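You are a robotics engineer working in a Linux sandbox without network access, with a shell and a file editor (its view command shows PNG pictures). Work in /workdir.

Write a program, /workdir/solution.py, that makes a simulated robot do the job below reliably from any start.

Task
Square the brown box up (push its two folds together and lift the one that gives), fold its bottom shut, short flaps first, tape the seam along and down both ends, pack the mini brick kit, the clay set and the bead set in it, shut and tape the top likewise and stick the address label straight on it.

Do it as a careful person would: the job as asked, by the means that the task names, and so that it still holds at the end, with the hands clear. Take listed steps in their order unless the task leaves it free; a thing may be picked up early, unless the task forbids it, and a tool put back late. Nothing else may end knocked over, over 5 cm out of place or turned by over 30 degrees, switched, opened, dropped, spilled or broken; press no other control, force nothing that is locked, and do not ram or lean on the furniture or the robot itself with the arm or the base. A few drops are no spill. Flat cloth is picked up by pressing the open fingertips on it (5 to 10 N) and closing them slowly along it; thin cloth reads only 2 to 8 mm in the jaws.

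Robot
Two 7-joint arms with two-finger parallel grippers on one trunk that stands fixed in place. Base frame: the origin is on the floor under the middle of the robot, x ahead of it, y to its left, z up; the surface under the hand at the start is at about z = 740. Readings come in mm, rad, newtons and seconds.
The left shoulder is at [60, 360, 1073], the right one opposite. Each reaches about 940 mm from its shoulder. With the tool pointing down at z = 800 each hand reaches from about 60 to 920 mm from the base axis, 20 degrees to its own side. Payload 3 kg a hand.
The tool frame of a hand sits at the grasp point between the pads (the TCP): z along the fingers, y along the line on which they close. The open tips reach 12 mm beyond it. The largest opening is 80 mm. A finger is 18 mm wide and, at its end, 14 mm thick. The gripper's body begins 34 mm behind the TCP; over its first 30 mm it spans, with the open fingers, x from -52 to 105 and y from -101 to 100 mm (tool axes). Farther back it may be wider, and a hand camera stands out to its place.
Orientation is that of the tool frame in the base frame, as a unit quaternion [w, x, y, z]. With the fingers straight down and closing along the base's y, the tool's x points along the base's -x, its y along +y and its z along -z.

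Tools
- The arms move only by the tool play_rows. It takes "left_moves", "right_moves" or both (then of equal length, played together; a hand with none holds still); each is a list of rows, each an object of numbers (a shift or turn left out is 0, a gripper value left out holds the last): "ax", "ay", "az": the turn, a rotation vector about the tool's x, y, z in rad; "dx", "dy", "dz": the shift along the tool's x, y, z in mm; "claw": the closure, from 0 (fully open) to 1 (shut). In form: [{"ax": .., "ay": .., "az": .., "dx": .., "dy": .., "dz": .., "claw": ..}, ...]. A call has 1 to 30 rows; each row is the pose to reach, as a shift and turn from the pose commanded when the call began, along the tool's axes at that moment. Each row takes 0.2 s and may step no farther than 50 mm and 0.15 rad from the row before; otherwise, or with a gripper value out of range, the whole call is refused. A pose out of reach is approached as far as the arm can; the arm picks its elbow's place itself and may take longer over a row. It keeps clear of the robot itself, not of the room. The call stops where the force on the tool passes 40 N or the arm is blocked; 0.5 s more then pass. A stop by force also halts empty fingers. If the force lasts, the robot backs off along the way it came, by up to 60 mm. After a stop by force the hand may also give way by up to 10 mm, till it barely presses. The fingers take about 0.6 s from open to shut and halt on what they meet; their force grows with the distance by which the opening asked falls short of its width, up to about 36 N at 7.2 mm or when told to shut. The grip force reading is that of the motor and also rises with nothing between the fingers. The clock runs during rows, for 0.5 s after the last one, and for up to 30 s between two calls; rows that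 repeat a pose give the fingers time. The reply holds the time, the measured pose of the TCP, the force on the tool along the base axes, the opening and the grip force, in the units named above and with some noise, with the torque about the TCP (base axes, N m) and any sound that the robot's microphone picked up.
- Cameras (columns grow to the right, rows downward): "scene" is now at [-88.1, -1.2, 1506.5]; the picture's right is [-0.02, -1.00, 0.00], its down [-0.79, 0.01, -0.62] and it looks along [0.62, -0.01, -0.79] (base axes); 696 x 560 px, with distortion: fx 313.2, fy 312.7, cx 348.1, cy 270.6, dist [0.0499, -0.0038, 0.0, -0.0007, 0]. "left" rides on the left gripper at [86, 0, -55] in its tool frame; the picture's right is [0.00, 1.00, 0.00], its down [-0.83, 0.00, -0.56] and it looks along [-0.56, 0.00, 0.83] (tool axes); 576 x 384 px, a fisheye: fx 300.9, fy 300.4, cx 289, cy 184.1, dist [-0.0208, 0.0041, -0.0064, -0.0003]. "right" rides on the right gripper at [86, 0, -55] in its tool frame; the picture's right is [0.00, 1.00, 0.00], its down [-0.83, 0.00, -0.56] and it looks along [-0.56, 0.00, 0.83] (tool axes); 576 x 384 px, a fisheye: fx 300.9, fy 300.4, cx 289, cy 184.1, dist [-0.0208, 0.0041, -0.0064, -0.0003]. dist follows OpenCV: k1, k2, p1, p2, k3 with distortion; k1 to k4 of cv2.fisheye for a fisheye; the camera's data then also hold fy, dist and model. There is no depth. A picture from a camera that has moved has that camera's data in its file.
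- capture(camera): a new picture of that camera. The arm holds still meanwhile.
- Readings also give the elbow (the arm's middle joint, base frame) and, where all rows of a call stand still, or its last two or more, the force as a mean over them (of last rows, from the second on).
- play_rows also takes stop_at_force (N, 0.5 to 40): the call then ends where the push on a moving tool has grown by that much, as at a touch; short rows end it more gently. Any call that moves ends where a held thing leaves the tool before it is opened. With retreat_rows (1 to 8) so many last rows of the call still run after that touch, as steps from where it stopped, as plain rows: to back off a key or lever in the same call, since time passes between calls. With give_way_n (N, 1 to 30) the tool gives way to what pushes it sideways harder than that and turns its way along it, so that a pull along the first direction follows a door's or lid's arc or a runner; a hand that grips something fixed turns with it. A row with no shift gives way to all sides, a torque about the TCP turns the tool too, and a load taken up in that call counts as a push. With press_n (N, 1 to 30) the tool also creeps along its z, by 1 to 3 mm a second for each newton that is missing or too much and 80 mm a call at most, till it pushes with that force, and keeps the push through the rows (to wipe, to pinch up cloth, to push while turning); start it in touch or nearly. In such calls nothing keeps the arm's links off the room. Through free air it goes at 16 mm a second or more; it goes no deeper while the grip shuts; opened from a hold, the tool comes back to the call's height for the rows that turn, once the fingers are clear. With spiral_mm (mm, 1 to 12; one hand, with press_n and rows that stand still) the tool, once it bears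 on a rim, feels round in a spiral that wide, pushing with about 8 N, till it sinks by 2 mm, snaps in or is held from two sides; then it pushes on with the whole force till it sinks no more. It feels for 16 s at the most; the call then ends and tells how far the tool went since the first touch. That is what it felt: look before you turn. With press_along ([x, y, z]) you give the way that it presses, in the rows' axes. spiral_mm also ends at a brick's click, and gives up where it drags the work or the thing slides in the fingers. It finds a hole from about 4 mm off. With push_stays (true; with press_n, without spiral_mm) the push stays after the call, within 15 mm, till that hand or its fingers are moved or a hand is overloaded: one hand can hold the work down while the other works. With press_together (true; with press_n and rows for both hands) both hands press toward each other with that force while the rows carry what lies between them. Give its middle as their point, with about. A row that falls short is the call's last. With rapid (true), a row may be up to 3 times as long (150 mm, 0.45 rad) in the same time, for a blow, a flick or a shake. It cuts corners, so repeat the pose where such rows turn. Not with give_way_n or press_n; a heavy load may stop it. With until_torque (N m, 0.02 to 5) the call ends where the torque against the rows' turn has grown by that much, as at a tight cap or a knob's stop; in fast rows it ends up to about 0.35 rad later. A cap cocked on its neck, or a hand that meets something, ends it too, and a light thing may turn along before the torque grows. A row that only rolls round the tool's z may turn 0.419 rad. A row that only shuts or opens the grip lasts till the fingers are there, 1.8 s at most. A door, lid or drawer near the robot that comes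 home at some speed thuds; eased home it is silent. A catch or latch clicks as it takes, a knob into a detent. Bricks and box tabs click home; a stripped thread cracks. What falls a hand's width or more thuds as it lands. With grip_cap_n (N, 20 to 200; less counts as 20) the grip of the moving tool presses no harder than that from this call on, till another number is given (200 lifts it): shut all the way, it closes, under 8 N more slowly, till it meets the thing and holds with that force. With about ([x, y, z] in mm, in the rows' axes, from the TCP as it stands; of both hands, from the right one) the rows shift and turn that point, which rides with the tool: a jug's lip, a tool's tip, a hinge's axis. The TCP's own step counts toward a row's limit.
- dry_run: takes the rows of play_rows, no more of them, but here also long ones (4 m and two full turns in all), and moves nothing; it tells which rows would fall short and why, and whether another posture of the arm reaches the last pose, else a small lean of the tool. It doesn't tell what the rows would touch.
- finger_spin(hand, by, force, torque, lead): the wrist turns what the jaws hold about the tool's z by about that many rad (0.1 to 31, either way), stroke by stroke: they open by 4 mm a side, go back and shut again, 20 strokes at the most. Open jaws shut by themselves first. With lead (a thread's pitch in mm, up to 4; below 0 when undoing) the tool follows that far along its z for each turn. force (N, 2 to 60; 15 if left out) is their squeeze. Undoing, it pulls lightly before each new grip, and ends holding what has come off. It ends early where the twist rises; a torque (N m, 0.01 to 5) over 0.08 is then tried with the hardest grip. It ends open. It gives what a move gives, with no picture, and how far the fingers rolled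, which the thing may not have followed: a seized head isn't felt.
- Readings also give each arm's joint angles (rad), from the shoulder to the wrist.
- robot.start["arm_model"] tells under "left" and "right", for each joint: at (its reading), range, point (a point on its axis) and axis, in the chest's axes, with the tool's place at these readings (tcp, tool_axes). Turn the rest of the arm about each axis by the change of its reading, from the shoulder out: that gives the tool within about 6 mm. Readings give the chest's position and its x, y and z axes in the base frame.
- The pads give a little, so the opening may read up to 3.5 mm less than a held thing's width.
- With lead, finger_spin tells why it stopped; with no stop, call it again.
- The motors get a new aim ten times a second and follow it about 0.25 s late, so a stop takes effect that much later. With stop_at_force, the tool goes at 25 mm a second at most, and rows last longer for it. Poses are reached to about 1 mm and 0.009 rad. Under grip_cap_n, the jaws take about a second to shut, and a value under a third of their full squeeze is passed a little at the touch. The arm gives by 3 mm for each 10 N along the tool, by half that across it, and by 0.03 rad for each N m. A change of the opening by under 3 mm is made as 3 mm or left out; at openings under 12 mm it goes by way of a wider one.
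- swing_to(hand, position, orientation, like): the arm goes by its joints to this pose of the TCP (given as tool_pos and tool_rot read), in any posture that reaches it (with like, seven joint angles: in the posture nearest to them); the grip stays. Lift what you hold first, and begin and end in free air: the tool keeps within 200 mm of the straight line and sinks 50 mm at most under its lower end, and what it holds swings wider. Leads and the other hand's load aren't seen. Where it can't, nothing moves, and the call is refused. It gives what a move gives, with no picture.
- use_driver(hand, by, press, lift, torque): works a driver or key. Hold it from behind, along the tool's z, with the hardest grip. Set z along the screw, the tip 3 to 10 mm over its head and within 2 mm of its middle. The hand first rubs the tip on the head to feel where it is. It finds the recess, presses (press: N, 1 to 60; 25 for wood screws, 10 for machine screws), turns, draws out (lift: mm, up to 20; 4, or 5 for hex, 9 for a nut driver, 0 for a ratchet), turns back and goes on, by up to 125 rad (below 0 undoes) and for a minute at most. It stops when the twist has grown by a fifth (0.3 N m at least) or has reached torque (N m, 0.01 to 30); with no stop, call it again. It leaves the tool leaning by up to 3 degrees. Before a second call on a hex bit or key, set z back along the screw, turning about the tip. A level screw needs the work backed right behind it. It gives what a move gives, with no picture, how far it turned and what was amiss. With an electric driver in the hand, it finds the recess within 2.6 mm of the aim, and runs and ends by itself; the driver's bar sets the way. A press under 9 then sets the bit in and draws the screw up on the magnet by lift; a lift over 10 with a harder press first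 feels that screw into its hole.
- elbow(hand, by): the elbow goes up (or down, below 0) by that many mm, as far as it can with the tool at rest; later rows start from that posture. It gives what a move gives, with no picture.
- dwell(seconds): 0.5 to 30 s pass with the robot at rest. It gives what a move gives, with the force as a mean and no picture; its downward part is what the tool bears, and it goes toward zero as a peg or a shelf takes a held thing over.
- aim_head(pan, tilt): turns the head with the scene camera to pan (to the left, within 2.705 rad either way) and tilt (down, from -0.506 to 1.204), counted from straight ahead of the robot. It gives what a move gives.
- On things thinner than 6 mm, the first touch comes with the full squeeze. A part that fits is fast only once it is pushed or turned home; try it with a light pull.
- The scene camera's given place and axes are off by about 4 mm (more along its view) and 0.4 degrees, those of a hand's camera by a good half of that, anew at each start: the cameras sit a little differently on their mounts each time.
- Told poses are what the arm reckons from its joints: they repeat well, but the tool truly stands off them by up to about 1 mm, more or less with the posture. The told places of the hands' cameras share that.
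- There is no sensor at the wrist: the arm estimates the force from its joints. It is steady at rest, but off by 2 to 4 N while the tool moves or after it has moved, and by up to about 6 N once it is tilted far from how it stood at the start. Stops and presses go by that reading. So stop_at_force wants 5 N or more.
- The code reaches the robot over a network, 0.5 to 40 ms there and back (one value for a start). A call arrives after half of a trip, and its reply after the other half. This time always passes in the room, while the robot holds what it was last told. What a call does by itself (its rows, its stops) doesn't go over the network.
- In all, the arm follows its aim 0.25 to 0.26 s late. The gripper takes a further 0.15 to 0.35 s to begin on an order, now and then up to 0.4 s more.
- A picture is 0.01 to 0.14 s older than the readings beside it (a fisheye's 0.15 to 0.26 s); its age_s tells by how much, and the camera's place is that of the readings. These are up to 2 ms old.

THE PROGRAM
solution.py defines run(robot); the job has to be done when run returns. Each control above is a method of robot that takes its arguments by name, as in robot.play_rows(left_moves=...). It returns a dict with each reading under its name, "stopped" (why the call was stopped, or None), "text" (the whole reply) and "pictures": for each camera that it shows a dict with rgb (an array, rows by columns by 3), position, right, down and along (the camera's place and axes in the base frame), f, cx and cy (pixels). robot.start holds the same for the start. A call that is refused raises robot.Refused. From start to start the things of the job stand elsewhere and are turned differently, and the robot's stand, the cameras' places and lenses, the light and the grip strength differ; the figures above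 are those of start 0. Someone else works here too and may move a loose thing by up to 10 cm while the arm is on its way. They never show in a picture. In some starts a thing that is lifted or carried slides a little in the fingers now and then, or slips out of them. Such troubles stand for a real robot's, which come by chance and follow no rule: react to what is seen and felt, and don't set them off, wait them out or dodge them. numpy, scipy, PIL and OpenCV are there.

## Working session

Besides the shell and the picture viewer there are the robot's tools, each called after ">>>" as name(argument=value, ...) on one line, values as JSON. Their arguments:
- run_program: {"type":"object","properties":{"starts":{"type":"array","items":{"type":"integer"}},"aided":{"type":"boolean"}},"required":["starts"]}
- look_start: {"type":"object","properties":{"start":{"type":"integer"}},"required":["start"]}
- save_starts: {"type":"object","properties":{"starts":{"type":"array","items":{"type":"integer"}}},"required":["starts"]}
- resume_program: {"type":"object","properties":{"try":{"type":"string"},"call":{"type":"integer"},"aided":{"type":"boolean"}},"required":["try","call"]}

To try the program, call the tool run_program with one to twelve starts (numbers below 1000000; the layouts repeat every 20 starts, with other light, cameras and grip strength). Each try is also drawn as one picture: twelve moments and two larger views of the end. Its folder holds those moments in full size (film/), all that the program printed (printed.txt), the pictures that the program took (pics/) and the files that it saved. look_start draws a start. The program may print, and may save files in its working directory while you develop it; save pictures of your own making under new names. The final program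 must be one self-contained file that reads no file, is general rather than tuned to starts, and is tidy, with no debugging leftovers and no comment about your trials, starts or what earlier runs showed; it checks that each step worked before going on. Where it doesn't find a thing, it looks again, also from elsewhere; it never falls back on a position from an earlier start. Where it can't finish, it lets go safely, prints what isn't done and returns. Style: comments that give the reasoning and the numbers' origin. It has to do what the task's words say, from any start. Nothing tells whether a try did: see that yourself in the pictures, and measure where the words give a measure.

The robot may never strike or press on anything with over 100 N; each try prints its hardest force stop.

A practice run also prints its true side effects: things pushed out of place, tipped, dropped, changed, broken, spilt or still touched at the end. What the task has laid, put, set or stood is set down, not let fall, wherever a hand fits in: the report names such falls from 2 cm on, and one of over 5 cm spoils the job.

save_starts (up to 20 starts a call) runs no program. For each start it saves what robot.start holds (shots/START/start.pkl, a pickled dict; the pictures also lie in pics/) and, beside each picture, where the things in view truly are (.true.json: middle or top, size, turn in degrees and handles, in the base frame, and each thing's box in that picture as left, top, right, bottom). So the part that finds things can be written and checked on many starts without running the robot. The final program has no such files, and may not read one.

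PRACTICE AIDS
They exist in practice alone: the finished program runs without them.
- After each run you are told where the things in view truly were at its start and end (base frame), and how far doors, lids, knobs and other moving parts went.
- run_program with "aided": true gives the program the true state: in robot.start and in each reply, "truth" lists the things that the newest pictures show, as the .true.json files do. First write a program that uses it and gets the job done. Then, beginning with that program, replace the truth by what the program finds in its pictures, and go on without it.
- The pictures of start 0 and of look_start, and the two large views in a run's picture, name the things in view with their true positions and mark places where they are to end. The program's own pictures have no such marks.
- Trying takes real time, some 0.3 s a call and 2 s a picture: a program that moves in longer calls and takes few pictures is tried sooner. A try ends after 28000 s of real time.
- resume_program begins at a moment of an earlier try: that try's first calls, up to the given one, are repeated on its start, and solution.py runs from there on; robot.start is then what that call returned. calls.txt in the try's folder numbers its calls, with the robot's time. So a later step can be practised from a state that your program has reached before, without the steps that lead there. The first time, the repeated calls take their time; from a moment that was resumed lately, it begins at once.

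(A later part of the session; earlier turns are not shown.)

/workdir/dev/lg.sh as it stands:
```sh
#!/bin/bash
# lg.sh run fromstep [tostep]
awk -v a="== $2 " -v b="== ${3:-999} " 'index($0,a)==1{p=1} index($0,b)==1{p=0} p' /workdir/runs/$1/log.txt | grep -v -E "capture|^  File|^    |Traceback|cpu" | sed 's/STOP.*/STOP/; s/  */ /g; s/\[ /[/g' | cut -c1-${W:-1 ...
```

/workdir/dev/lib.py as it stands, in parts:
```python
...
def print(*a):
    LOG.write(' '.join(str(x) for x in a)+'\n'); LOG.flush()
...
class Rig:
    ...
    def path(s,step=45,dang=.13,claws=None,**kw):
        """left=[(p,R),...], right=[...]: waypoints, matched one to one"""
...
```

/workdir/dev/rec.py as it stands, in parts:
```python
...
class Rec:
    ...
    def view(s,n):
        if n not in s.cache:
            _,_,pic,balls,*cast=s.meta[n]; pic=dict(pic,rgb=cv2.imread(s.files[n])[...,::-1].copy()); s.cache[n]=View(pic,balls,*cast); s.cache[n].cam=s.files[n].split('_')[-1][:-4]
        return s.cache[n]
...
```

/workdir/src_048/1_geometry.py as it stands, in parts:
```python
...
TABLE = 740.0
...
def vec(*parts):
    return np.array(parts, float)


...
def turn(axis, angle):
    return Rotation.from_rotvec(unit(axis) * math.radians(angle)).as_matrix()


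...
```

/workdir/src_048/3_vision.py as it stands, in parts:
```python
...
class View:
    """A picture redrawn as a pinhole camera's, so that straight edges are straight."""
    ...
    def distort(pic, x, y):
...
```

```bash
cd /workdir; for s in 20 34 30 31 32 36 33 24 35 25; do echo "--- $s"; W=250 dev/lg.sh 049_start$s 10 12 | sed 's/box\[.*heard/heard/; s/box\[.*//' | awk '/finish_tape L/{p=1} /== 11/{p=0} p' | sed 's/L\[[^R]*R\[/R[/; s/gun@[^|]*g/ g/' | head -12; done
```

```text
--- 20
 #192 234s finish_tape R[344 -458 1028] F[2 1 -4] w22.0  g22 
 #193 234s roll R[345 -458 1027] F[2 -1 -4] w22.0 T[-0.6 0.1 0.2]  g22 
 #194 235s roll R[346 -456 1027] F[2 -1 -6] w22.3 T[-0.6 0.2 0.2]  g22 
 #195 236s roll R[345 -456 1028] F[1 -2 -6] w22.3 T[-0.6 0.3 0.2]  g22 
 #196 236s roll R[346 -454 1027] F[1 -2 -4] w22.6 T[-0.7 0.1 0.2]  g22 
 #197 237s roll R[347 -453 1027] F[1 -1 -6] w22.6 T[-0.6 0.3 0.2]  g22 
 #198 238s roll R[346 -452 1027] F[1 -2 -5] w22.9 T[-0.7 0.2 0.2]  g22 
 #199 239s roll R[347 -451 1027] F[1 -2 -6] w22.9 T[-0.6 0.3 0.2]  g22 
 #200 240s roll R[347 -451 1018] F[2 -2 -5] w23.2 T[-0.6 0.3 0.2]  g22 | heard: rip 
 #201 240s roll R[347 -450 1008] F[1 -1 -5] w23.2 T[-0.6 0.3 0.2]  g22 
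 #202 241s roll R[348 -449 998] F[1 -1 -4] w23.5 T[-0.8 0.1 0.3]  g22 
 #203 242s roll R[348 -450 989] F[2 -1 -4] w23.5 T[-0.8 0.2 0.3]  g22 
--- 34
 #193 235s finish_tape R[341 -459 1028] F[1 -1 -1] w21.8  g26 
 #194 236s roll R[342 -457 1028] F[1 -1 -2] w21.8  g27 
 #195 236s roll R[342 -456 1028] F[1 -2 -2] w21.8  g28 
 #196 237s roll R[342 -455 1028] F[1 -2 -2] w21.8  g27 
 #197 238s roll R[343 -454 1028] F[0 -4 -2] w21.8  g26 
 #198 238s roll R[343 -454 1028] F[-1 -5 -2] w22.0  g27 | heard: rip 
 #199 239s roll R[344 -453 1028] F[-1 -6 -1] w22.1  g27 
 #200 240s roll R[344 -452 1028] F[-1 -6 -2] w22.1  g26 
 #201 240s roll R[345 -451 1027] F[-2 -6 -2] w22.4 T[-0.5 -0.1 -0.1]  g27 
 #202 241s roll R[345 -450 1028] F[-1 -6 -2] w22.5 T[-0.5 -0.1 -0.1]  g27 
 #203 242s roll R[345 -450 1018] F[-2 -6 -2] w22.6 T[-0.5 -0.2 -0. ]  g27 | heard: rip 
 #204 243s roll R[345 -450 1009] F[-1 -5 -2] w22.6 T[-0.5 0. 0.1]  g27 
--- 30
 #191 237s finish_tape R[325 -453 1028] F[-2 0 -1] w21.8 T[-0.8 -0.4 0.3]  g30 | heard: rip 
 #192 238s roll R[326 -453 1028] F[-3 -3 -1] w21.8 T[-0.9 -0.3 0.2]  g30 
 #193 239s roll R[326 -452 1028] F[-4 -4 -1] w22.1 T[-1. -0.1 0.3]  g30 
 #194 240s roll R[326 -450 1028] F[-4 -4 -2] w22.1 T[-0.9 -0.1 0.2]  g30 
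 #195 240s roll R[327 -449 1028] F[-4 -5 -2] w22.4 T[-1. 0. -0.]  g30 
 #196 241s roll R[328 -449 1028] F[-4 -5 -2] w22.1 T[-1.1 -0. 0.1]  g30 
 #197 242s roll R[328 -448 1018] F[-4 -4 -1] w22.4 T[-1.3 0. 0.4]  g31 | heard: rip 
 #198 243s roll R[328 -448 1008] F[-4 -4 -1] w22.4 T[-1. -0.1 0.2]  g30 
 #199 244s roll R[328 -447 998] F[-3 -4 -1] w22.4 T[-1.1 -0.1 0.3]  g30 | heard: rip 
 #200 245s roll R[328 -447 989] F[-3 -4 0] w22.4 T[-1.1 -0.1 0.3]  g30 
--- 31
 #193 241s finish_tape R[342 -460 1028] F[0 4 -6] w21.8 T[-0. 0.3 0.4]  g27 
 #194 241s roll R[343 -458 1028] F[0 4 -7] w21.8 T[0. 0.3 0.4]  g27 
 #195 242s roll R[343 -457 1027] F[1 4 -7] w21.8 T[0. 0.3 0.5]  g27 
 #196 243s roll R[343 -456 1028] F[0 4 -7] w21.8 T[-0.1 0.3 0.4]  g27 
 #197 244s roll R[344 -456 1027] F[-1 2 -7] w21.8 T[-0.4 0.4 0.4]  g27 
 #198 244s roll R[344 -455 1027] F[-2 0 -7] w22.1 T[-0.4 0.5 0.4]  g27 | heard: rip 
 #199 245s roll R[345 -454 1027] F[-2 1 -8] w22.1 T[-0.5 0.5 0.4]  g27 
 #200 246s roll R[345 -452 1027] F[-1 1 -8] w22.4 T[-0.6 0.6 0.4]  g27 
 #201 247s roll R[345 -452 1027] F[-2 0 -7] w22.4 T[-0.6 0.6 0.4]  g27 
 #202 248s roll R[345 -452 1018] F[-2 -1 -5] w22.4 T[-0.8 0.5 0.6]  g27 | heard: rip 
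 #203 248s roll R[345 -452 1008] F[-1 0 -5] w22.4 T[-0.7 0.4 0.5]  g27 
 #204 249s roll R[346 -452 998] F[-2 -2 -5] w22.4 T[-0.7 0.5 0.4]  g27 | heard: rip 
--- 32
 #189 236s finish_tape R[340 -465 1028] F[-2 1 -7] w21.8  g27 
 #190 237s roll R[341 -463 1028] F[-2 0 -8] w21.8  g27 
 #191 238s roll R[342 -462 1028] F[-2 0 -8] w21.8  g27 
 #192 239s roll R[342 -461 1028] F[-2 -1 -9] w21.8  g27 
 #193 239s roll R[342 -460 1028] F[-2 0 -9] w21.8  g27 
 #194 240s roll R[343 -460 1028] F[-3 -1 -9] w21.8 T[-0.3 0.4 0.1]  g27 
 #195 241s roll R[343 -458 1028] F[-4 -4 -9] w21.8 T[-0.6 0.3 -0.1]  g27 | heard: rip 
 #196 242s roll R[344 -458 1027] F[-5 -5 -8] w21.8 T[-0.7 0.3 -0.1]  g27 
 #197 242s roll R[344 -457 1028] F[-5 -6 -8] w21.8 T[-0.8 0.4 -0.1]  g27 
 #198 243s roll R[344 -457 1018] F[-3 -5 -8] w22.2 T[-0.8 0.3 -0. ]  g27 | heard: rip 
 #199 244s roll R[344 -456 1008] F[-2 -4 -8] w22.2 T[-0.7 0.4 0.1]  g27 
 #200 245s roll R[344 -456 999] F[-4 -4 -7] w22.2 T[-0.9 0.2 0.1]  g27 | heard: rip 
--- 36
 #216 265s finish_tape R[344 -462 1028] F[-2 -3 -2] w21.8 T[-0.4 0.2 -0.4]  g25 
 #217 266s roll R[344 -460 1027] F[-2 -2 -3] w21.8 T[-0.4 0.1 -0.3]  g25 
 #218 267s roll R[344 -460 1028] F[-2 -1 -4] w21.8 T[-0.3 0.1 -0.4]  g25 
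 #219 267s roll R[345 -459 1028] F[-2 -2 -3] w21.8 T[-0.2 0.1 -0.4]  g26 
 #220 268s roll R[345 -457 1027] F[-3 -4 -2] w21.8 T[-0.3 0.1 -0.5]  g25 
 #221 269s roll R[345 -457 1028] F[-3 -5 -2] w22.1 T[-0.5 0.1 -0.5]  g25 
 #222 270s roll R[346 -456 1027] F[-2 -6 -4] w22.1 T[-0.7 0.4 -0.5]  g25 | heard: rip 
 #223 270s roll R[346 -455 1028] F[-3 -7 -3] w22.1 T[-0.8 0.3 -0.5]  g25 
 #224 271s roll R[347 -454 1028] F[-4 -8 -3] w22.3 T[-0.8 0.4 -0.5]  g25 
 #225 272s roll R[347 -454 1028] F[-4 -7 -3] w22.3 T[-0.8 0.4 -0.5]  g24 
 #226 273s roll R[347 -452 1018] F[-3 -6 -3] w22.5 T[-0.8 0.3 -0.3]  g25 | heard: rip 
 #227 274s roll R[348 -452 1008] F[-3 -8 -3] w22.5 T[-0.7 0.3 -0.2]  g25 
--- 33
 #186 231s finish_tape R[346 -466 1028] F[0 0 -5] w21.9  g43 
 #187 232s roll R[346 -464 1028] F[1 0 -4] w21.9 T[-0.4 -0.1 -0.2]  g43 
 #188 233s roll R[348 -463 1028] F[0 0 -5] w21.9 T[-0.4 -0.1 -0.2]  g43 
 #189 233s roll R[348 -462 1027] F[-1 -3 -4] w21.9 T[-0.7 -0.1 -0.2]  g43 
 #190 234s roll R[348 -461 1028] F[-2 -5 -5] w21.9 T[-0.8 0.1 -0.2]  g43 | heard: rip 
 #191 235s roll R[348 -461 1028] F[-2 -6 -5] w21.9 T[-0.9 0.1 -0.3]  g43 
 #192 235s roll R[348 -460 1028] F[-3 -6 -5] w21.9 T[-1. 0.1 -0.3]  g43 
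 #193 236s roll R[348 -460 1018] F[-2 -7 -4] w21.9 T[-1. 0.1 -0.2]  g43 | heard: rip 
 #194 237s roll R[348 -460 1009] F[-1 -6 -4] w21.9 T[-1. 0.1 -0.1]  g43 
 #195 238s roll R[348 -460 998] F[-1 -5 -4] w21.9 T[-1. 0.2 0. ]  g44 | heard: rip 
 #196 239s roll R[348 -460 989] F[-3 -6 -5] w21.9 T[-0.9 0.2 -0.2]  g43 
--- 24
 #195 228s finish_tape R[366 -465 1028] F[-2 0 -2] w21.9  g36 
 #196 229s roll R[366 -463 1028] F[-2 0 -2] w21.9 T[-0.1 -0.5 -0.2]  g36 
 #197 230s roll R[367 -462 1028] F[-2 1 -3] w21.9 T[-0.1 -0.4 -0.2]  g36 
 #198 230s roll R[367 -461 1028] F[-2 0 -3] w21.9 T[-0.1 -0.4 -0.3]  g36 
 #199 231s roll R[368 -460 1028] F[-2 0 -3] w21.9 T[-0.1 -0.3 -0.4]  g36 
 #200 232s roll R[368 -458 1028] F[-2 0 -3] w21.9 T[-0.1 -0.4 -0.3]  g36 
 #201 233s roll R[369 -458 1027] F[-2 -1 -2] w21.9 T[-0.2 -0.4 -0.3]  g36 
 #202 233s roll R[369 -457 1028] F[-3 -2 -2] w21.9 T[-0.4 -0.4 -0.3]  g35 
 #203 234s roll R[370 -456 1028] F[-4 -4 -2] w21.9 T[-0.6 -0.3 -0.2]  g36 | heard: rip 
 #204 235s roll R[370 -456 1028] F[-4 -5 -2] w21.9 T[-0.6 -0.2 -0.2]  g36 
 #205 236s roll R[370 -455 1017] F[-5 -5 0] w21.9 T[-0.7 -0.3 -0.1]  g36 | heard: rip 
 #206 237s roll R[370 -455 1008] F[-5 -5 0] w21.9 T[-0.8 -0.4 -0.2]  g36 
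--- 35
 #193 244s finish_tape R[341 -461 1028] F[6 0 -2] w21.8  g41 
 #194 244s roll R[342 -459 1028] F[6 0 -3] w21.8  g41 
 #195 245s roll R[343 -458 1027] F[5 0 -3] w21.8  g41 
 #196 246s roll R[343 -457 1027] F[5 -2 -3] w21.8  g40 
 #197 247s roll R[344 -457 1028] F[5 -4 -2] w21.8 T[-0.6 0.2 -0.1]  g41 | heard: rip 
 #198 248s roll R[344 -456 1028] F[4 -6 -3] w21.8 T[-0.7 0.5 0. ]  g41 
 #199 248s roll R[344 -455 1027] F[2 -8 -2] w21.8 T[-0.9 0.5 -0.2]  g41 
 #200 249s roll R[344 -455 1028] F[2 -8 -2] w21.8 T[-0.9 0.5 -0.2]  g41 
 #201 250s roll R[344 -455 1018] F[4 -8 0] w21.8 T[-1.1 0.3 -0.1]  g41 | heard: rip 
 #202 251s roll R[344 -455 1008] F[3 -8 -2] w21.8 T[-1. 0.6 -0.1]  g42 
 #203 252s roll R[344 -455 998] F[3 -5 -1] w21.8 T[-0.9 0.4 0. ]  g41 | heard: rip 
 #204 253s roll R[345 -455 988] F[4 -7 -1] w21.8 T[-0.8 0.4 -0.1]  g40 
--- 25
 #236 272s finish_tape R[343 -464 1028] F[0 3 -4] w21.8  g32 
 #237 273s roll R[345 -462 1028] F[0 3 -4] w21.8  g32 
 #238 274s roll R[345 -461 1028] F[0 2 -5] w21.8  g32 
 #239 274s roll R[345 -460 1028] F[0 0 -5] w21.8  g32 
 #240 275s roll R[346 -459 1027] F[-2 -1 -5] w21.8 T[-0.6 0.2 0.2]  g32 | heard: rip 
 #241 276s roll R[346 -459 1028] F[-2 -4 -4] w21.8 T[-0.6 0.3 0.1]  g32 
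 #242 276s roll R[346 -459 1028] F[-2 -3 -5] w21.8 T[-0.6 0.3 0.1]  g31 
 #243 277s roll R[346 -458 1018] F[-2 -3 -2] w22.0 T[-0.8 0.1 0.4]  g32 | heard: rip 
 #244 278s roll R[346 -457 1008] F[-2 -4 -3] w22.0 T[-0.8 0.1 0.3]  g32 
 #245 279s roll R[346 -457 999] F[-2 -3 -2] w22.1 T[-0.8 -0.1 0.2]  g32 | heard: rip 
 #246 280s roll R[347 -457 989] F[-2 -4 -3] w22.1 T[-1.1 0.1 0.3]  g32 
```

```bash
cd /workdir; python - <<'E'
from PIL import Image
fs=['runs/049_start27/pics/264_right.png','runs/049_start27/pics/269_right.png','runs/049_start27/film/06_285s.png','runs/049_start27/film/08_437s.png']
ims=[Image.open(f).convert('RGB') for f in fs]
print([i.size for i in ims])
W=Image.new('RGB',(1600,1100))
for k,i in enumerate(ims):
    W.paste(i.resize((800,int(800*i.size[1]/i.size[0]))),((k%2)*800,(k//2)*534))
W.save('m.png')
E
```

```text
[(576, 384), (576, 384), (640, 400), (640, 400)]
```

View /workdir/m.png

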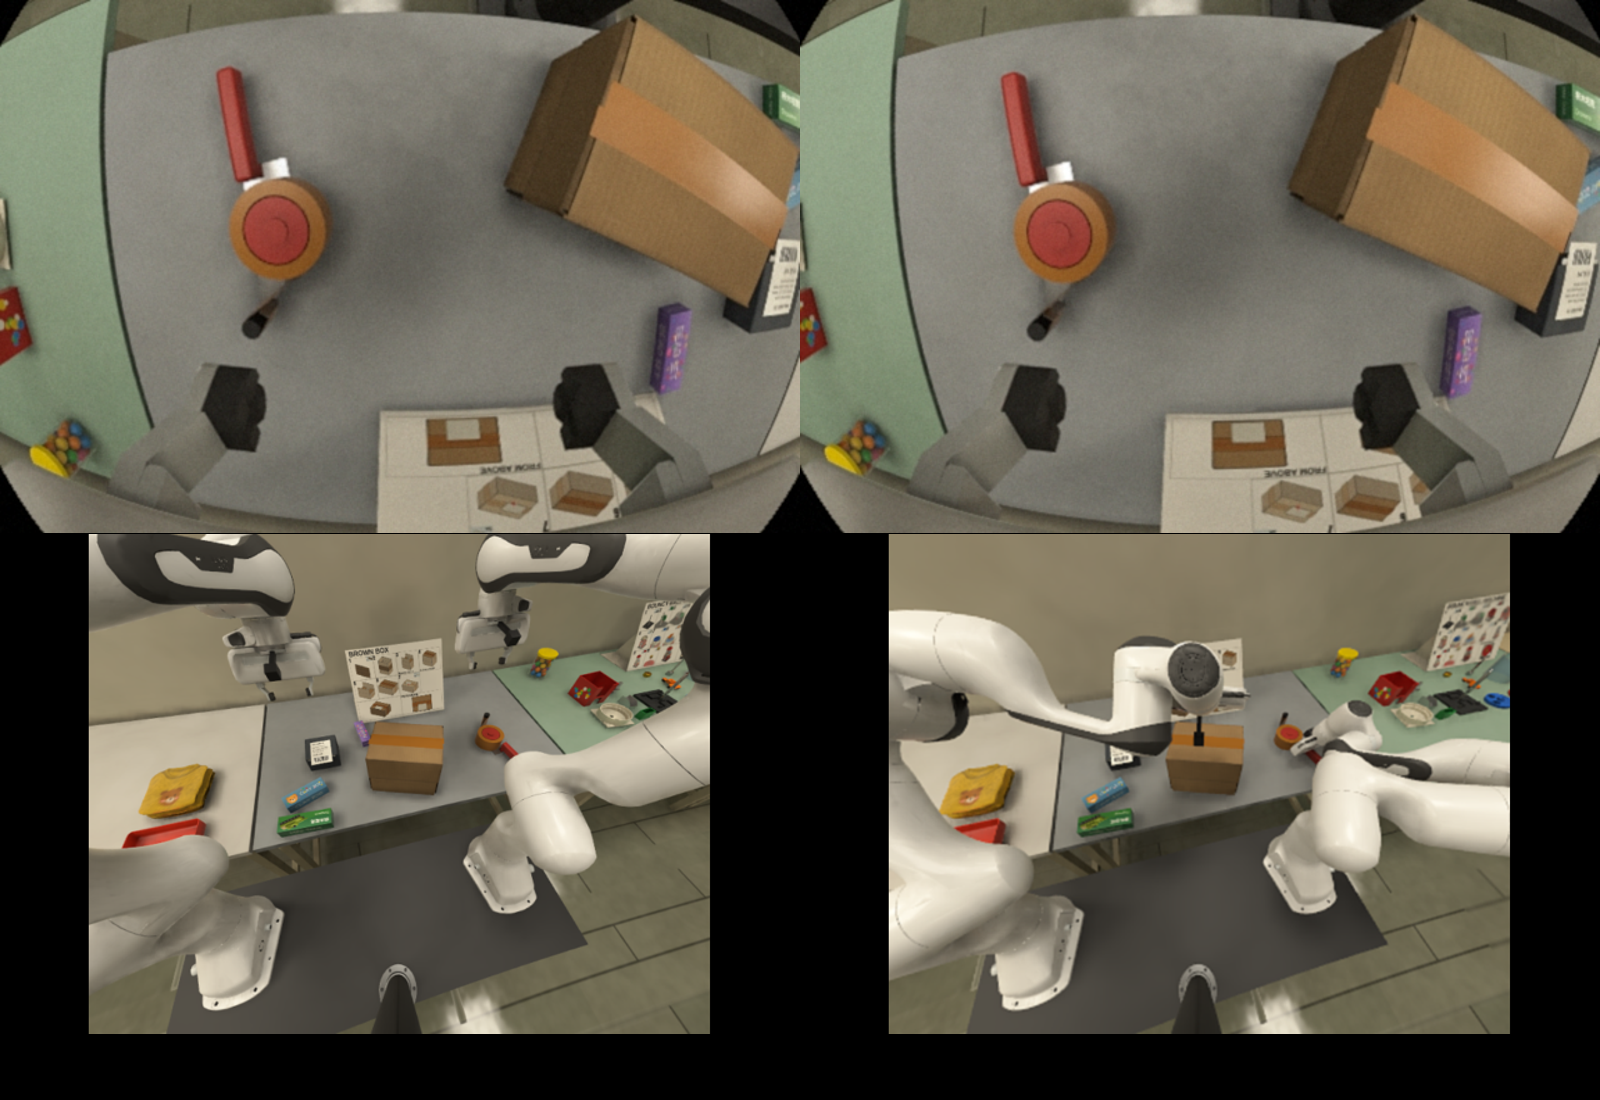

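```bash
cd /workdir; W=220 dev/lg.sh 049_start58 7 | sed 's/box\[.*heard/heard/; s/box\[.*//; s/L\[[^R]*R\[/R[/' | head -62
```

```text
== 7 fetch_gun (call 160, 195s)
 #161 200s swing swing_to R[428 -641 1130] F[2 1 -1] w63.9 qr[-2.4 1.1 2. 2.3 -0.8 1.3 -0.5] 
 #162 200s enter R[428 -641 1130] F[2 2 -1] w63.9 
 #163 dry right_moves left_moves ok
 #164 202s take_gun R[428 -641 879] F[1 0 2] w63.9 
 find tape gun: [460. -609.2 25.4] (0.0s) err [-3. 2.8 0.4]
 #166 203s take_gun R[426 -643 814] F[1 2 0] w63.9 
 #167 206s take_gun R[426 -643 769] F[2 0 1] w63.9 
 #168 207s grip R[426 -643 769] F[2 0 1] w22.1 gun@[-45 17 15] y25 t0 g22 
 #169 213s take_gun R[419 -373 1226] F[1 -1 -4] w22.1 gun@[-44 17 15] y-19 t76 g21 
== 8 start_tape (call 169, 213s)
 #170 214s enter R[419 -372 1226] F[1 -1 -4] w22.1 gun@[-44 17 15] y-20 t76 g21 
 #171 dry right_moves left_moves ok
 #172 217s start_tape R[516 -13 1155] F[-1 0 -5] w22.1 gun@[-45 17 15] y147 t91 g21 
 #173 219s start_tape R[510 -32 1065] F[-1 0 -5] w22.1 gun@[-45 17 15] y-137 t91 g22 
 #174 219s roll R[508 -35 1065] F[-1 1 -6] w22.1 gun@[-44 17 15] y-137 t91 g21 
 #175 220s roll R[508 -38 1065] F[0 0 -4] w22.1 gun@[-45 18 15] y-137 t91 g21 
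 #176 221s roll R[507 -40 1065] F[0 0 -5] w22.1 gun@[-44 17 16] y-137 t91 g21 
 #177 222s roll R[506 -43 1065] F[0 -1 -5] w22.1 gun@[-45 17 16] y-137 t91 g21 
 #178 222s roll R[505 -44 1066] F[0 0 -6] w22.1 gun@[-45 17 15] y-140 t91 g21 
 #179 223s roll R[504 -46 1065] F[1 2 -5] w22.1 T[0.4 -0.2 0. ] gun@[-45 17 15] y-151 t91 g21 
 #180 224s roll R[504 -49 1066] F[0 3 -5] w22.1 T[0.6 -0.2 -0. ] gun@[-45 18 15] y-180 t91 g21 
 #181 225s roll R[503 -52 1066] F[0 3 -5] w22.3 T[0.5 -0.4 -0.1] gun@[-45 18 15] y133 t91 g22 
 #182 225s roll R[502 -54 1065] F[0 3 -5] w22.5 T[0.6 -0.5 -0. ] gun@[-44 19 15] y106 t91 g21 
 #183 226s roll R[502 -56 1065] F[1 4 -3] w22.8 T[0.5 -0.5 0.1] gun@[-44 19 16] y91 t91 g21 
 #184 227s roll R[500 -58 1065] F[-1 4 -4] w23.0 T[0.5 -0.5 0. ] gun@[-45 20 15] y84 t91 g21 
 #185 228s roll R[500 -58 1076] F[-1 4 -5] w23.0 T[0.5 -0.5 -0. ] gun@[-44 20 15] y81 t90 g22 
 #186 229s roll R[500 -59 1088] F[1 4 -5] w23.0 T[0.6 -0.3 0. ] gun@[-44 21 15] y77 t90 g21 
 #187 230s roll R[500 -60 1099] F[2 4 -5] w23.2 T[0.5 -0.3 0. ] gun@[-44 20 15] y77 t90 g21 
 #188 231s roll R[500 -60 1110] F[0 4 -6] w23.2 T[0.3 -0.3 -0. ] gun@[-44 21 15] y74 t90 g21 
 #189 232s start_tape R[517 -12 1109] F[-1 -1 -4] w22.1 gun@[-46 17 15] y-118 t90 g21 
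<run_path>.Trouble: the tape did not take on the box's end

 #190 233s clear_hands L[430 -250 973] F[-1 3 -1] w80.0 T[-0.5 0.1 -0.2] gun@[-47 17 15] y-121 t90 g21 
 #191 235s rise L[430 -250 1130] F[1 4 -3] w80.0 gun@[-47 17 15] y-121 t90 g21 gap11(15, 7) 
 #192 236s grip L[430 -250 1130] F[1 4 -3] w80.0 gun@[-47 17 15] y-121 t90 g21 gap11(15, 7) 
 #193 237s clear_hands R[518 -13 1140] F[0 0 -6] w22.1 gun@[-47 18 15] y-119 t90 g21 gap15(15, 7) 
 #194 240s swing swing_to R[470 -430 1130] F[2 3 -4] w22.1 T[-0.3 0.4 -0.1] gun@[-46 17 17] y-1 t21 g21 qr[-0.2 -0.4 -0. 2.4 -0. 1.2 -0.2] 
 #195 243s swing swing_to R[419 -373 1225] F[0 0 -6] w22.1 gun@[-46 18 18] y-20 t77 g20 qr[-1.6 0.1 1.5 1.7 0.2 2.4 0.4] 
 #196 dry right_moves ok
 #197 244s set_down R[419 -373 1226] F[0 -1 -6] w22.1 gun@[-46 17 18] y-20 t77 g21 
 #198 251s set_down R[425 -644 802] F[1 1 -3] w22.1 gun@[-46 17 18] y26 t8 g21 
 #199 252s set_down R[427 -644 785] F[2 1 -3] w22.1 T[-0.3 0.3 -0. ] gun@[-46 17 18] y26 t3 g21 
 #200 252s feel R[427 -644 782] F[2 1 -3] w22.1 gun@[-46 17 18] y26 t3 g21 
 #201 253s feel R[427 -644 780] F[2 1 -1] w22.1 gun@[-46 17 18] y26 t3 g21 
 #202 254s feel R[427 -644 776] F[2 2 1] w22.1 gun@[-46 17 18] y26 t2 g21 
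 #203 255s feel R[426 -644 774] F[1 1 1] w22.1 gun@[-47 17 18] y26 t1 g21 
 #204 256s feel R[426 -644 772] F[1 0 1] w22.1 gun@[-47 17 17] y26 t1 g21 
 #205 256s feel R[426 -644 770] F[1 0 2] w22.1 gun@[-47 17 16] y26 t0 g21 
 #206 257s feel R[427 -644 769] F[1 1 7] w22.1 gun@[-47 17 16] y26 t0 g21 
 #207 259s grip R[427 -644 770] F[2 1 2] w36.1 
 #208 260s set_down R[427 -644 869] F[1 1 0] w36.1 
 #209 262s grip R[427 -643 869] F[1 0 0] w79.8 
 #210 263s rise R[426 -644 1130] F[1 1 0] w79.8 
 #211 266s enter R[500 -440 1129] F[0 0 0] w79.8 
 #212 dry left_moves right_moves ok
 find tape gun: [462.4 -603.2 26.5] (0.0s) err [-1.6 4.8 0.5]
 #216 268s enter R[504 -446 1130] F[0 1 0] w79.8 
 #217 dry left_moves right_moves ok
 refit [448.1 -206.7 70.6] -> [449.3 -217.7 68.8] skew 2.1 flaps [78. 84. 76. 60. 1. -0. 6. 4.] match 0.84 true [449.5 -220.5 876. -110. 90. ]
 #221 269s enter R[500 -439 1130] F[0 0 0] w79.8 
 #222 dry left_moves right_moves ok
```

```bash
cd /workdir; for s in 20 34 31 36 30; do echo "--- $s"; W=250 dev/lg.sh 049_start$s 8 9 | sed 's/box\[.*heard/heard/; s/box\[.*//; s/L\[[^R]*R\[/R[/; s/gun@[^|]*g/ g/' | grep -E "roll|start_tape" | sed -n 2,19p | awk '{$1="";$2="";$3=""; print}' | cut -c1-90; done
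```

```text
--- 20
   R[507 15 1156] F[2 1 -5] w22.0 g22
   R[501 -5 1065] F[2 1 -6] w22.0 g22
   R[499 -8 1065] F[2 1 -6] w22.0 g22
   R[499 -11 1065] F[2 1 -5] w22.0 g22
   R[498 -13 1065] F[3 1 -6] w22.0 g23
   R[498 -15 1065] F[4 2 -4] w22.0 g22
   R[496 -18 1066] F[3 4 -5] w22.0 g22
   R[496 -20 1065] F[4 5 -4] w22.0 g22 | heard: rip
   R[494 -22 1065] F[4 4 -5] w22.3 T[0.5 -0.1 0.1] g22
   R[494 -24 1065] F[4 5 -4] w22.3 T[0.4 -0.3 0.2] g22
   R[494 -27 1066] F[4 4 -6] w22.6 T[0.5 -0.2 -0. ] g22
   R[492 -30 1065] F[4 5 -5] w22.9 T[0.5 -0.2 0. ] g22
   R[492 -31 1065] F[4 6 -5] w23.2 T[0.4 -0.2 0.1] g22
   R[492 -31 1076] F[4 4 -5] w23.2 T[0.4 -0.3 0.1] g22
   R[491 -32 1088] F[4 6 -5] w23.2 T[0.4 -0.2 0.2] g22 | heard: rip
   R[491 -32 1099] F[4 5 -5] w23.2 T[0.5 -0.2 0.1] g22
   R[491 -33 1110] F[3 5 -6] w23.2 T[0.5 -0.2 0. ] g22 | heard: rip
   R[465 -107 1129] F[3 2 -1] w22.0 g22 | heard: rip
--- 34
   R[500 13 1156] F[1 -1 -3] w21.8 g27
   R[493 -5 1065] F[2 0 -2] w21.8 gap39(9, 17)
   R[492 -8 1065] F[2 0 -2] w21.8 T[0.2 -0.4 0.1] gap39(9, 17)
   R[491 -10 1066] F[2 0 -2] w21.8 T[0.2 -0.5 0.2] gap38(9, 17)
   R[491 -13 1065] F[1 1 -2] w21.8 gap39(9, 17)
   R[490 -15 1065] F[1 2 -3] w21.8 T[0.5 -0.2 0.3] gap39(9, 17)
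   R[490 -17 1066] F[2 4 -3] w22.0 T[0.7 -0.3 0.2] gap40(9, 17)
   R[489 -19 1066] F[3 6 -2] w22.0 T[0.8 -0.5 0.2] gap39(9, 17) | heard: rip
   R[488 -21 1066] F[3 6 -2] w22.2 T[0.9 -0.5 0.1] g28
   R[487 -24 1066] F[2 6 -2] w22.4 T[0.9 -0.4 0.2] g27
   R[487 -26 1066] F[2 7 -2] w22.8 T[0.9 -0.6 0.3] g27
   R[487 -27 1077] F[3 5 -3] w22.8 T[1. -0.5 0.1] g27 | heard: rip
   R[486 -27 1088] F[3 4 -5] w22.8 T[0.9 -0.3 -0. ] g27
   R[487 -27 1099] F[2 4 -4] w22.9 T[1. -0.4 0.1] g27 | heard: rip
   R[486 -28 1111] F[2 4 -2] w22.9 T[1.1 -0.5 0. ] g27
   R[461 -102 1128] F[1 1 -2] w21.8 gap38(8, 16)
   R[460 -106 1127] F[0 1 -2] w21.8 gap37(8, 16)
   R[460 -106 1126] F[0 0 -3] w21.8 gap36(8, 16)
--- 31
   R[503 13 1156] F[-1 3 -8] w21.8 T[0.2 0.3 0.2] g27
   R[496 -6 1066] F[0 3 -6] w21.8 g27
   R[495 -9 1065] F[0 3 -6] w21.8 T[0.2 0.3 0.3] g27
   R[494 -12 1065] F[0 4 -7] w21.8 T[0.2 0.4 0.4] g27
   R[494 -14 1065] F[0 4 -7] w21.8 T[0.2 0.3 0.3] g27
   R[492 -16 1065] F[1 6 -6] w21.8 T[0.4 0.2 0.3] g27
   R[492 -19 1065] F[1 7 -6] w22.1 T[0.7 0.1 0.2] g27
   R[491 -21 1065] F[2 8 -6] w22.1 T[0.8 0. 0.2] g27 | heard: rip
   R[490 -23 1066] F[2 9 -5] w22.1 T[1. 0. 0.3] g26
   R[490 -25 1066] F[2 9 -6] w22.4 T[1. 0.1 0.2] g27
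   R[490 -26 1076] F[2 7 -7] w22.4 T[1. -0.1 0.1] g27 | heard: rip
   R[490 -27 1088] F[2 8 -6] w22.4 T[1. -0. 0.2] g27
   R[490 -27 1099] F[2 8 -5] w22.4 T[0.9 -0.2 0.2] g28 | heard: rip
   R[490 -28 1111] F[3 8 -4] w22.7 T[0.8 -0.2 0.3] g27
   R[464 -102 1128] F[0 3 -7] w21.8 T[0. 0.5 0.3] gap39(8, 16)
   R[462 -107 1127] F[1 2 -8] w21.8 T[0.1 0.5 0.2] gap39(8, 16)
   R[462 -107 1126] F[1 2 -7] w21.8 T[0.1 0.4 0.3] gap39(8, 16)
   R[462 -107 1125] F[0 1 -6] w21.8 gap38(8, 16)
--- 36
   R[509 9 1156] F[-1 -1 -4] w21.8 g25
   R[502 -10 1065] F[-2 -1 -5] w21.8 g25
   R[501 -13 1066] F[0 -1 -4] w21.8 g25
   R[500 -17 1066] F[0 -1 -5] w21.8 g25
   R[500 -18 1065] F[0 0 -5] w21.8 T[0.3 0.2 -0.3] g25
   R[499 -21 1066] F[1 2 -5] w22.1 T[0.4 0.2 -0.3] g26
   R[498 -22 1065] F[0 4 -6] w22.1 T[0.6 0.2 -0.4] g25 | heard: rip
   R[498 -25 1065] F[0 4 -5] w22.1 T[0.7 0.1 -0.4] g25
   R[497 -28 1066] F[2 6 -5] w22.5 T[0.7 0.1 -0.1] g25
   R[496 -29 1066] F[2 6 -5] w22.5 T[0.7 0. -0.1] g25
   R[496 -30 1077] F[1 2 -5] w22.7 T[0.9 -0.1 -0.6] g25 | heard: rip
   R[495 -30 1088] F[1 5 -3] w22.7 T[0.6 -0.3 -0. ] g25
   R[496 -31 1099] F[0 3 -3] w22.7 T[0.7 -0.4 -0.2] g25 | heard: rip
   R[496 -31 1111] F[0 2 -4] w22.9 T[0.9 -0.3 -0.6] g25
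   R[470 -105 1129] F[-1 1 -3] w22.1 g25
   R[466 -111 1127] F[-3 -2 -5] w22.1 g25
   R[467 -112 1125] F[-2 -1 -4] w22.1 g25
   R[467 -111 1125] F[-2 -1 0] w22.1 g25 | heard: rip
--- 30
   R[522 7 1155] F[0 1 -3] w21.8 g30
   R[514 -12 1064] F[2 2 -3] w21.8 g30
   R[513 -15 1065] F[2 2 -3] w21.8 g30
   R[513 -19 1065] F[1 2 -3] w21.8 g30
   R[512 -21 1066] F[1 2 -3] w21.8 g30
   R[510 -23 1065] F[1 3 -3] w21.8 g30
   R[509 -24 1065] F[1 5 -3] w21.8 T[0.2 -0.4 0.2] g30
   R[508 -27 1065] F[2 6 -3] w22.1 T[0.6 -0.4 0.2] g30 | heard: rip
   R[508 -29 1065] F[2 7 -3] w22.1 T[0.7 -0.3 0.2] g30
   R[506 -30 1066] F[3 7 -3] w22.1 T[0.7 -0.5 0.2] g30
   R[506 -32 1076] F[1 6 -4] w22.4 T[0.7 -0.4 0.1] g30
   R[506 -32 1088] F[1 6 -4] w22.4 T[0.7 -0.5 0. ] g30 | heard: rip
   R[506 -33 1099] F[1 6 -4] w22.4 T[0.8 -0.6 0.1] g30
   R[506 -33 1110] F[2 6 -4] w22.4 T[0.8 -0.6 0.1] g30 | heard: rip
   R[474 -106 1129] F[1 4 1] w21.8 g29 | heard: rip
   R[473 -111 1128] F[0 3 2] w21.8 T[0.2 -0.5 0.1] g30
   R[473 -110 1127] F[1 3 4] w21.8 T[0.4 -0.5 0.2] g30
   R[470 -116 1128] F[1 4 6] w21.8 T[0.5 -0.4 0.2] g30
```

```bash
cd /workdir; python - <<'E'
import sys; sys.path.insert(0,'dev')
exec(open('dev/rec.py').read())
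r=Rec('049_start27')
for n,f in r.files.items():
    if any(k in f for k in ('154_','155_','160_','264_')): print(n,f)
T=[a for a in r.R if a[0]!='view'][:3]
print([ (a[0],type(a[1]),len(a)) for a in r.R[:12]])
E
sed -n 1,140p dev/harness.py
```

```text
134 /workdir/runs/049_start27/pics/154_scene.png
135 /workdir/runs/049_start27/pics/155_right.png
140 /workdir/runs/049_start27/pics/160_right.png
235 /workdir/runs/049_start27/pics/264_right.png
[('rows', <class 'dict'>, 4), ('rows', <class 'dict'>, 4), ('view', <class 'int'>, 6), ('view', <class 'int'>, 6), ('view', <class 'int'>, 6), ('find', <class 'str'>, 5), ('find', <class 'str'>, 5), ('find', <class 'str'>, 5), ('rows', <class 'dict'>, 4), ('view', <class 'int'>, 6), ('view', <class 'int'>, 6), ('view', <class 'int'>, 6)]


# ================================================================================== DEV HARNESS
import pickle, base64, time, traceback, sys, builtins
np.set_printoptions(suppress=True, precision=1, linewidth=220)
LOG = open('log.txt', 'w')
def log(*a):
    LOG.write(' '.join(str(x) for x in a).replace('np.float64', '') + '\n'); LOG.flush()
class Proxy:
    def __init__(s, robot, n, T):
        s.r = robot; s.n = n; s.T = T; s.Refused = robot.Refused; s.start = dict(robot.start); s.note(s.start); s.clock = s.start.get('clock', 0); s.last = s.start
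    def note(s, r):
        for t in r.get('truth') or []: s.T[t['name']] = t
    def __getattr__(s, name):
        f = getattr(s.r, name)
        def g(**k):
            fr = sys._getframe(1); where = []
            while fr:
                if fr.f_code.co_name not in ('call', 'g', '<lambda>', 'run', '<module>', 'move', 'go') and fr.f_locals.get('self').__class__.__name__ in ('Job', 'Rig'): where.append(fr.f_code.co_name)
                fr = fr.f_back
            try: r = f(**k)
            except s.r.Refused as e:
                log('   REFUSED', name, e); raise
            s.n += 1
            for t in r.get('truth') or []:
                old = s.T.get(t['name'])
                if old and t['name'] in ('red tape gun', 'mini brick kit', 'clay set', 'bead set', 'label feeder', 'brown box'):
                    d = norm(np.subtract(t['centre'], old['centre'])); rr = r if 'left_tool_pos' in r else s.last
                    near = min(norm(np.subtract(rr[h + '_tool_pos'], old['centre'])) for h in HANDS)
                    if d > 15 and max(rr[h + '_finger_force'] for h in HANDS) < 4 and (t['name'] != 'brown box' or max(norm(rr[h + '_ft_force']) for h in HANDS) < 6 and where[:1] not in (['carry'], ['open_up'], ['set_creases'])):
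                        log(f"   MOVED {t['name']} {old['centre']} -> {t['centre']} yaw {old['yaw']}->{t['yaw']} tilt {t.get('tilt')} hand at {near:.0f}")
            s.note(r)
            if name == 'play_rows' and 'left_joint angles' in s.last: record('rows', k, {h: (s.last[h + '_joint angles'], r[h + '_joint angles'], s.rig.aim[h]) for h in HANDS}, r['stopped'] or 'out of reach' in r['text'])
            if name == 'dry_run':
                log(f'  #{s.n} dry', *k, r['text'][:330] if 'short' in r['text'] else 'ok'); return r
            if name == 'capture': log(f'  #{s.n} capture', k['camera']); return r
            s.clock = r['clock']; s.last = r
            o = f"  #{s.n} {r['clock']:.0f}s {where[0] if where else ''}{'' if name == 'play_rows' else ' ' + name}"
            for h in HANDS:
                if h + '_moves' in k or k.get('hand') == h or norm(r[h + '_ft_force']) > 6:
                    o += f" {h[0].upper()}{np.round(r[h + '_tool_pos']).astype(int)} F{np.round(r[h + '_ft_force']).astype(int)} w{r[h + '_grip_width']:.1f}"
                    if norm(r[h + '_wrist_torque']) > .45: o += f" T{np.array(r[h + '_wrist_torque'])}"
            for t in r.get('truth') or []:
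                for h in HANDS:
                    if t['name'] in ('red tape gun', 'mini brick kit', 'clay set', 'bead set', 'address label') and r[h + '_finger_force'] > 4:
                        w, x, y, z = r[h + '_tool_rot']; d = (np.array(t['centre']) - r[h + '_tool_pos']) @ Rotation.from_quat([x, y, z, w]).as_matrix()
                        if norm(d) < 90: o += f" {t['name'][-3:]}@{np.round(d).astype(int)} y{t['yaw']:.0f} t{t.get('tilt', 0):.0f} g{r[h + '_finger_force']:.0f}"
            (cl, rl), (cr, rr) = (s.arms[h].balls(np.array([r[h + '_joint angles']])) for h in HANDS); d = cdist(cl[0], cr[0]) - rl[:, None] - rr
            bad = r['stopped'] or 'out of reach' in r['text']
            if d.min() < 40 or bad: o += f" gap{d.min():.0f}{tuple(int(x) for x in np.unravel_index(d.argmin(), d.shape))}"
            if bad or name == 'swing_to': o += ''.join(f" q{h[0]}{np.array(r[h + '_joint angles'])}" for h in HANDS if bad or h == k['hand'])
            if r['stopped']: o += ' STOP ' + str(r['stopped'])
            for line in r['text'].splitlines():
                if line.startswith('heard') or 'out of reach' in line: o += ' | ' + line[:420]
            log(o + ' ' + s.brief())
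            return r
        return g
    def brief(s):
        if 'brown box left wall' not in s.T: return ''
        T = s.T; o = f"box{np.round(T['brown box']['centre']).astype(int)} y{T['brown box']['yaw']:.0f} w{T['brown box left wall']['now']:.0f} "
        for end in ('bottom', 'top'):
            o += end[0] + ','.join(f"{T[k]['now']:.0f}" if k in T else '?' for k in (f'brown box {w} {end} flap' for w in ('left', 'right', 'back', 'front'))) + ' '
        o = o.replace('  ', ' ')
        if o == getattr(s, 'said', None): return ''
        s.said = o; return o
    def box_place(s):
        T = s.T
        if not all(f'brown box {w} wall' in T for w in ('back',)): return None
        a, b = np.array(T['brown box']['centre']), np.array(T['brown box back wall']['centre'])
        return np.r_[(a + b) / 2, T['brown box']['yaw'], T['brown box']['tilt']]
TRUE_NAMES = {'brown box': 'brown box', 'brick kit': 'mini brick kit', 'tape gun': 'red tape gun', 'leaflet': 'box leaflet'}
def true_place(k, g):
    c = vec(*g['centre'][:2], g['yaw'])
    if k == 'brown box': c[:2] += 85 * heading(c[2])[:2]; c[2] += 180
    if k == 'box leaflet': c[2] += 90; c[:2] -= 92 * heading(c[2])[:2]
    if k == 'address label': c[2] += 270
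    return c
RECORD = open('record.pkl', 'wb')
def record(*a): pickle.dump(a, RECORD); RECORD.flush()
def instrument(P):
    v0 = View.__init__
    def init(self, pic, balls, cast=None, shift=0.0):
        v0(self, pic, balls, cast, shift); self.n = P.n; record('view', P.n, {k: v for k, v in pic.items() if k != 'rgb'}, balls, cast, shift)
    View.__init__ = init
    f0 = Thing.find
    def find(self, views):
        record('find', self.name, self.place, [v.n for v in views], dict(P.T))
        t = time.process_time(); ok = f0(self, views); k = TRUE_NAMES.get(self.name, self.name); o = f'  find {self.name}: {self.place if ok else "NO"} ({time.process_time() - t:.1f}s)'
        if ok and k in P.T:
            e = self.place - true_place(k, P.T[k]); e[2] = wrap(e[2], 180); o += f' err {e}'
        log(o); return ok
    Thing.find = find
    r0 = Box.refit
    def refit(self, views, *a, **k):
        record('refit', freeze(self), [v.n for v in views], a, k, dict(P.T))
        box, match = r0(self, views, *a, **k)
        log(f'  refit {self.place} -> {box.place} skew {box.skew:.1f} flaps {box.flaps.round()} match {match:.2f} true {P.box_place()}'); return box, match
    Box.refit = refit
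def run(robot):
    state = pickle.loads(base64.b64decode(RESUME)) if RESUME else None
    P = Proxy(robot, state['n'] if state else 0, state['T'] if state else {})
    if state:
        P.start.update({k: v for k, v in state['last'].items() if k not in P.start}); P.start['arm_model'] = state['arm_model']
    job = Job(P); P.rig = job.rig; P.arms = job.rig.arms; instrument(P)
    if state:
        job.__dict__.update(thaw(state['job'])); job.rig.aim, job.rig.casts, job.rig.first = state['aim'], state['casts'], state['first']; job.rig.shifts = state.get('shifts', {})
    first = state['k'] if state else 0; marks = {}; stages0 = job.stages; skip = [first]
    class Halt(BaseException): pass
    def mark(k):
        marks.setdefault(k, pickle.dumps(dict(k=k, n=P.n, T=P.T, job=freeze({a: b for a, b in job.__dict__.items() if a not in ('rig', 'stages', 'clear_hands')}), aim=job.rig.aim, casts=job.rig.casts, shifts=job.rig.shifts, first=job.rig.first,
                                     arm_model=P.start['arm_model'], last={a: b for a, b in P.last.items() if a not in ('pictures', 'truth')})))
        pickle.dump(marks, open('marks.pkl', 'wb'))
    def wrapped(k, step):
        def f():
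            if k < skip[0]: return
            skip[0] = 0; t = time.process_time(); mark(k)
            if k >= STOP: raise Halt
            log(f'== {k} {step.__name__} (call {P.n}, {P.clock:.0f}s)')
            try: step()
            except Exception as e:
                log(traceback.format_exc()); builtins.print(f'[{k} {step.__name__} call {P.n}]', end=' ')
                if not RETRY: builtins.print(repr(e)); raise Halt
                raise
            log(f'   cpu {time.process_time() - t:.1f}')
        return f
    count = itertools.count()
    job.stages = lambda: [(what, [wrapped(next(count), step) for step in steps]) for what, steps in stages0()]
    try: job.work(); mark(next(count))
    except Halt: pass
    except Exception: log(traceback.format_exc()); builtins.print(traceback.format_exc()[-400:])
    if 'after' in globals(): after(job, P)
    log(f'== end (call {P.n}, {P.clock:.0f}s)')
def freeze(o):
    if isinstance(o, dict): return {k: freeze(v) for k, v in o.items()}
    if isinstance(o, list): return [freeze(v) for v in o]
    if type(o).__name__ in ('Thing', 'Label', 'Leaflet', 'Box', 'FlatBox'): return {'__class__': type(o).__name__, **o.__dict__}
    return o
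def thaw(o):
    if isinstance(o, list): return [thaw(v) for v in o]
    if isinstance(o, dict) and '__class__' in o:
```

```bash
cd /workdir; python - <<'E'
import sys; sys.path.insert(0,'dev')
exec(open('dev/rec.py').read())
r=Rec('049_start27')
place=vec(479,-596,10)
out=[]
for n,z in ((140,29),(235,29)):
    v=r.view(n); pic=dict(r.meta[n][2]); img=cv2.imread(r.files[n])
    s=4
    gx,gy=np.meshgrid(np.arange(-170,180,1/s),np.arange(80,-90,-1/s))
    pl=place if n==140 else vec(484,-591,11)
    P=np.dstack([gx,gy,np.full_like(gx,z)])@turn(Z,pl[2]).T+(pl[0],pl[1],TABLE)
    c=(P-v.eye)@v.axes.T
    col,row=View.distort(pic,c[...,0]/c[...,2],c[...,1]/c[...,2])
    o=cv2.remap(img,col,row,cv2.INTER_CUBIC)
    for x in range(-160,181,20): cv2.line(o,(int((x+170)*s),0),(int((x+170)*s),12),(255,255,0),1); cv2.putText(o,str(x),(int((x+170)*s)-10,26),0,.4,(255,255,0))
    for y in range(-80,81,20): cv2.line(o,(0,int((80-y)*s)),(12,int((80-y)*s)),(255,255,0),1); cv2.putText(o,str(y),(14,int((80-y)*s)+4),0,.4,(255,255,0))
    print((v.eye-(pl[0],pl[1],TABLE))@turn(Z,pl[2]))
    out.append(o)
cv2.imwrite('m.png',np.vstack(out))
E
```

```text
[-125.2  -14.   193.5]
[-15.7 156.  470.7]
```

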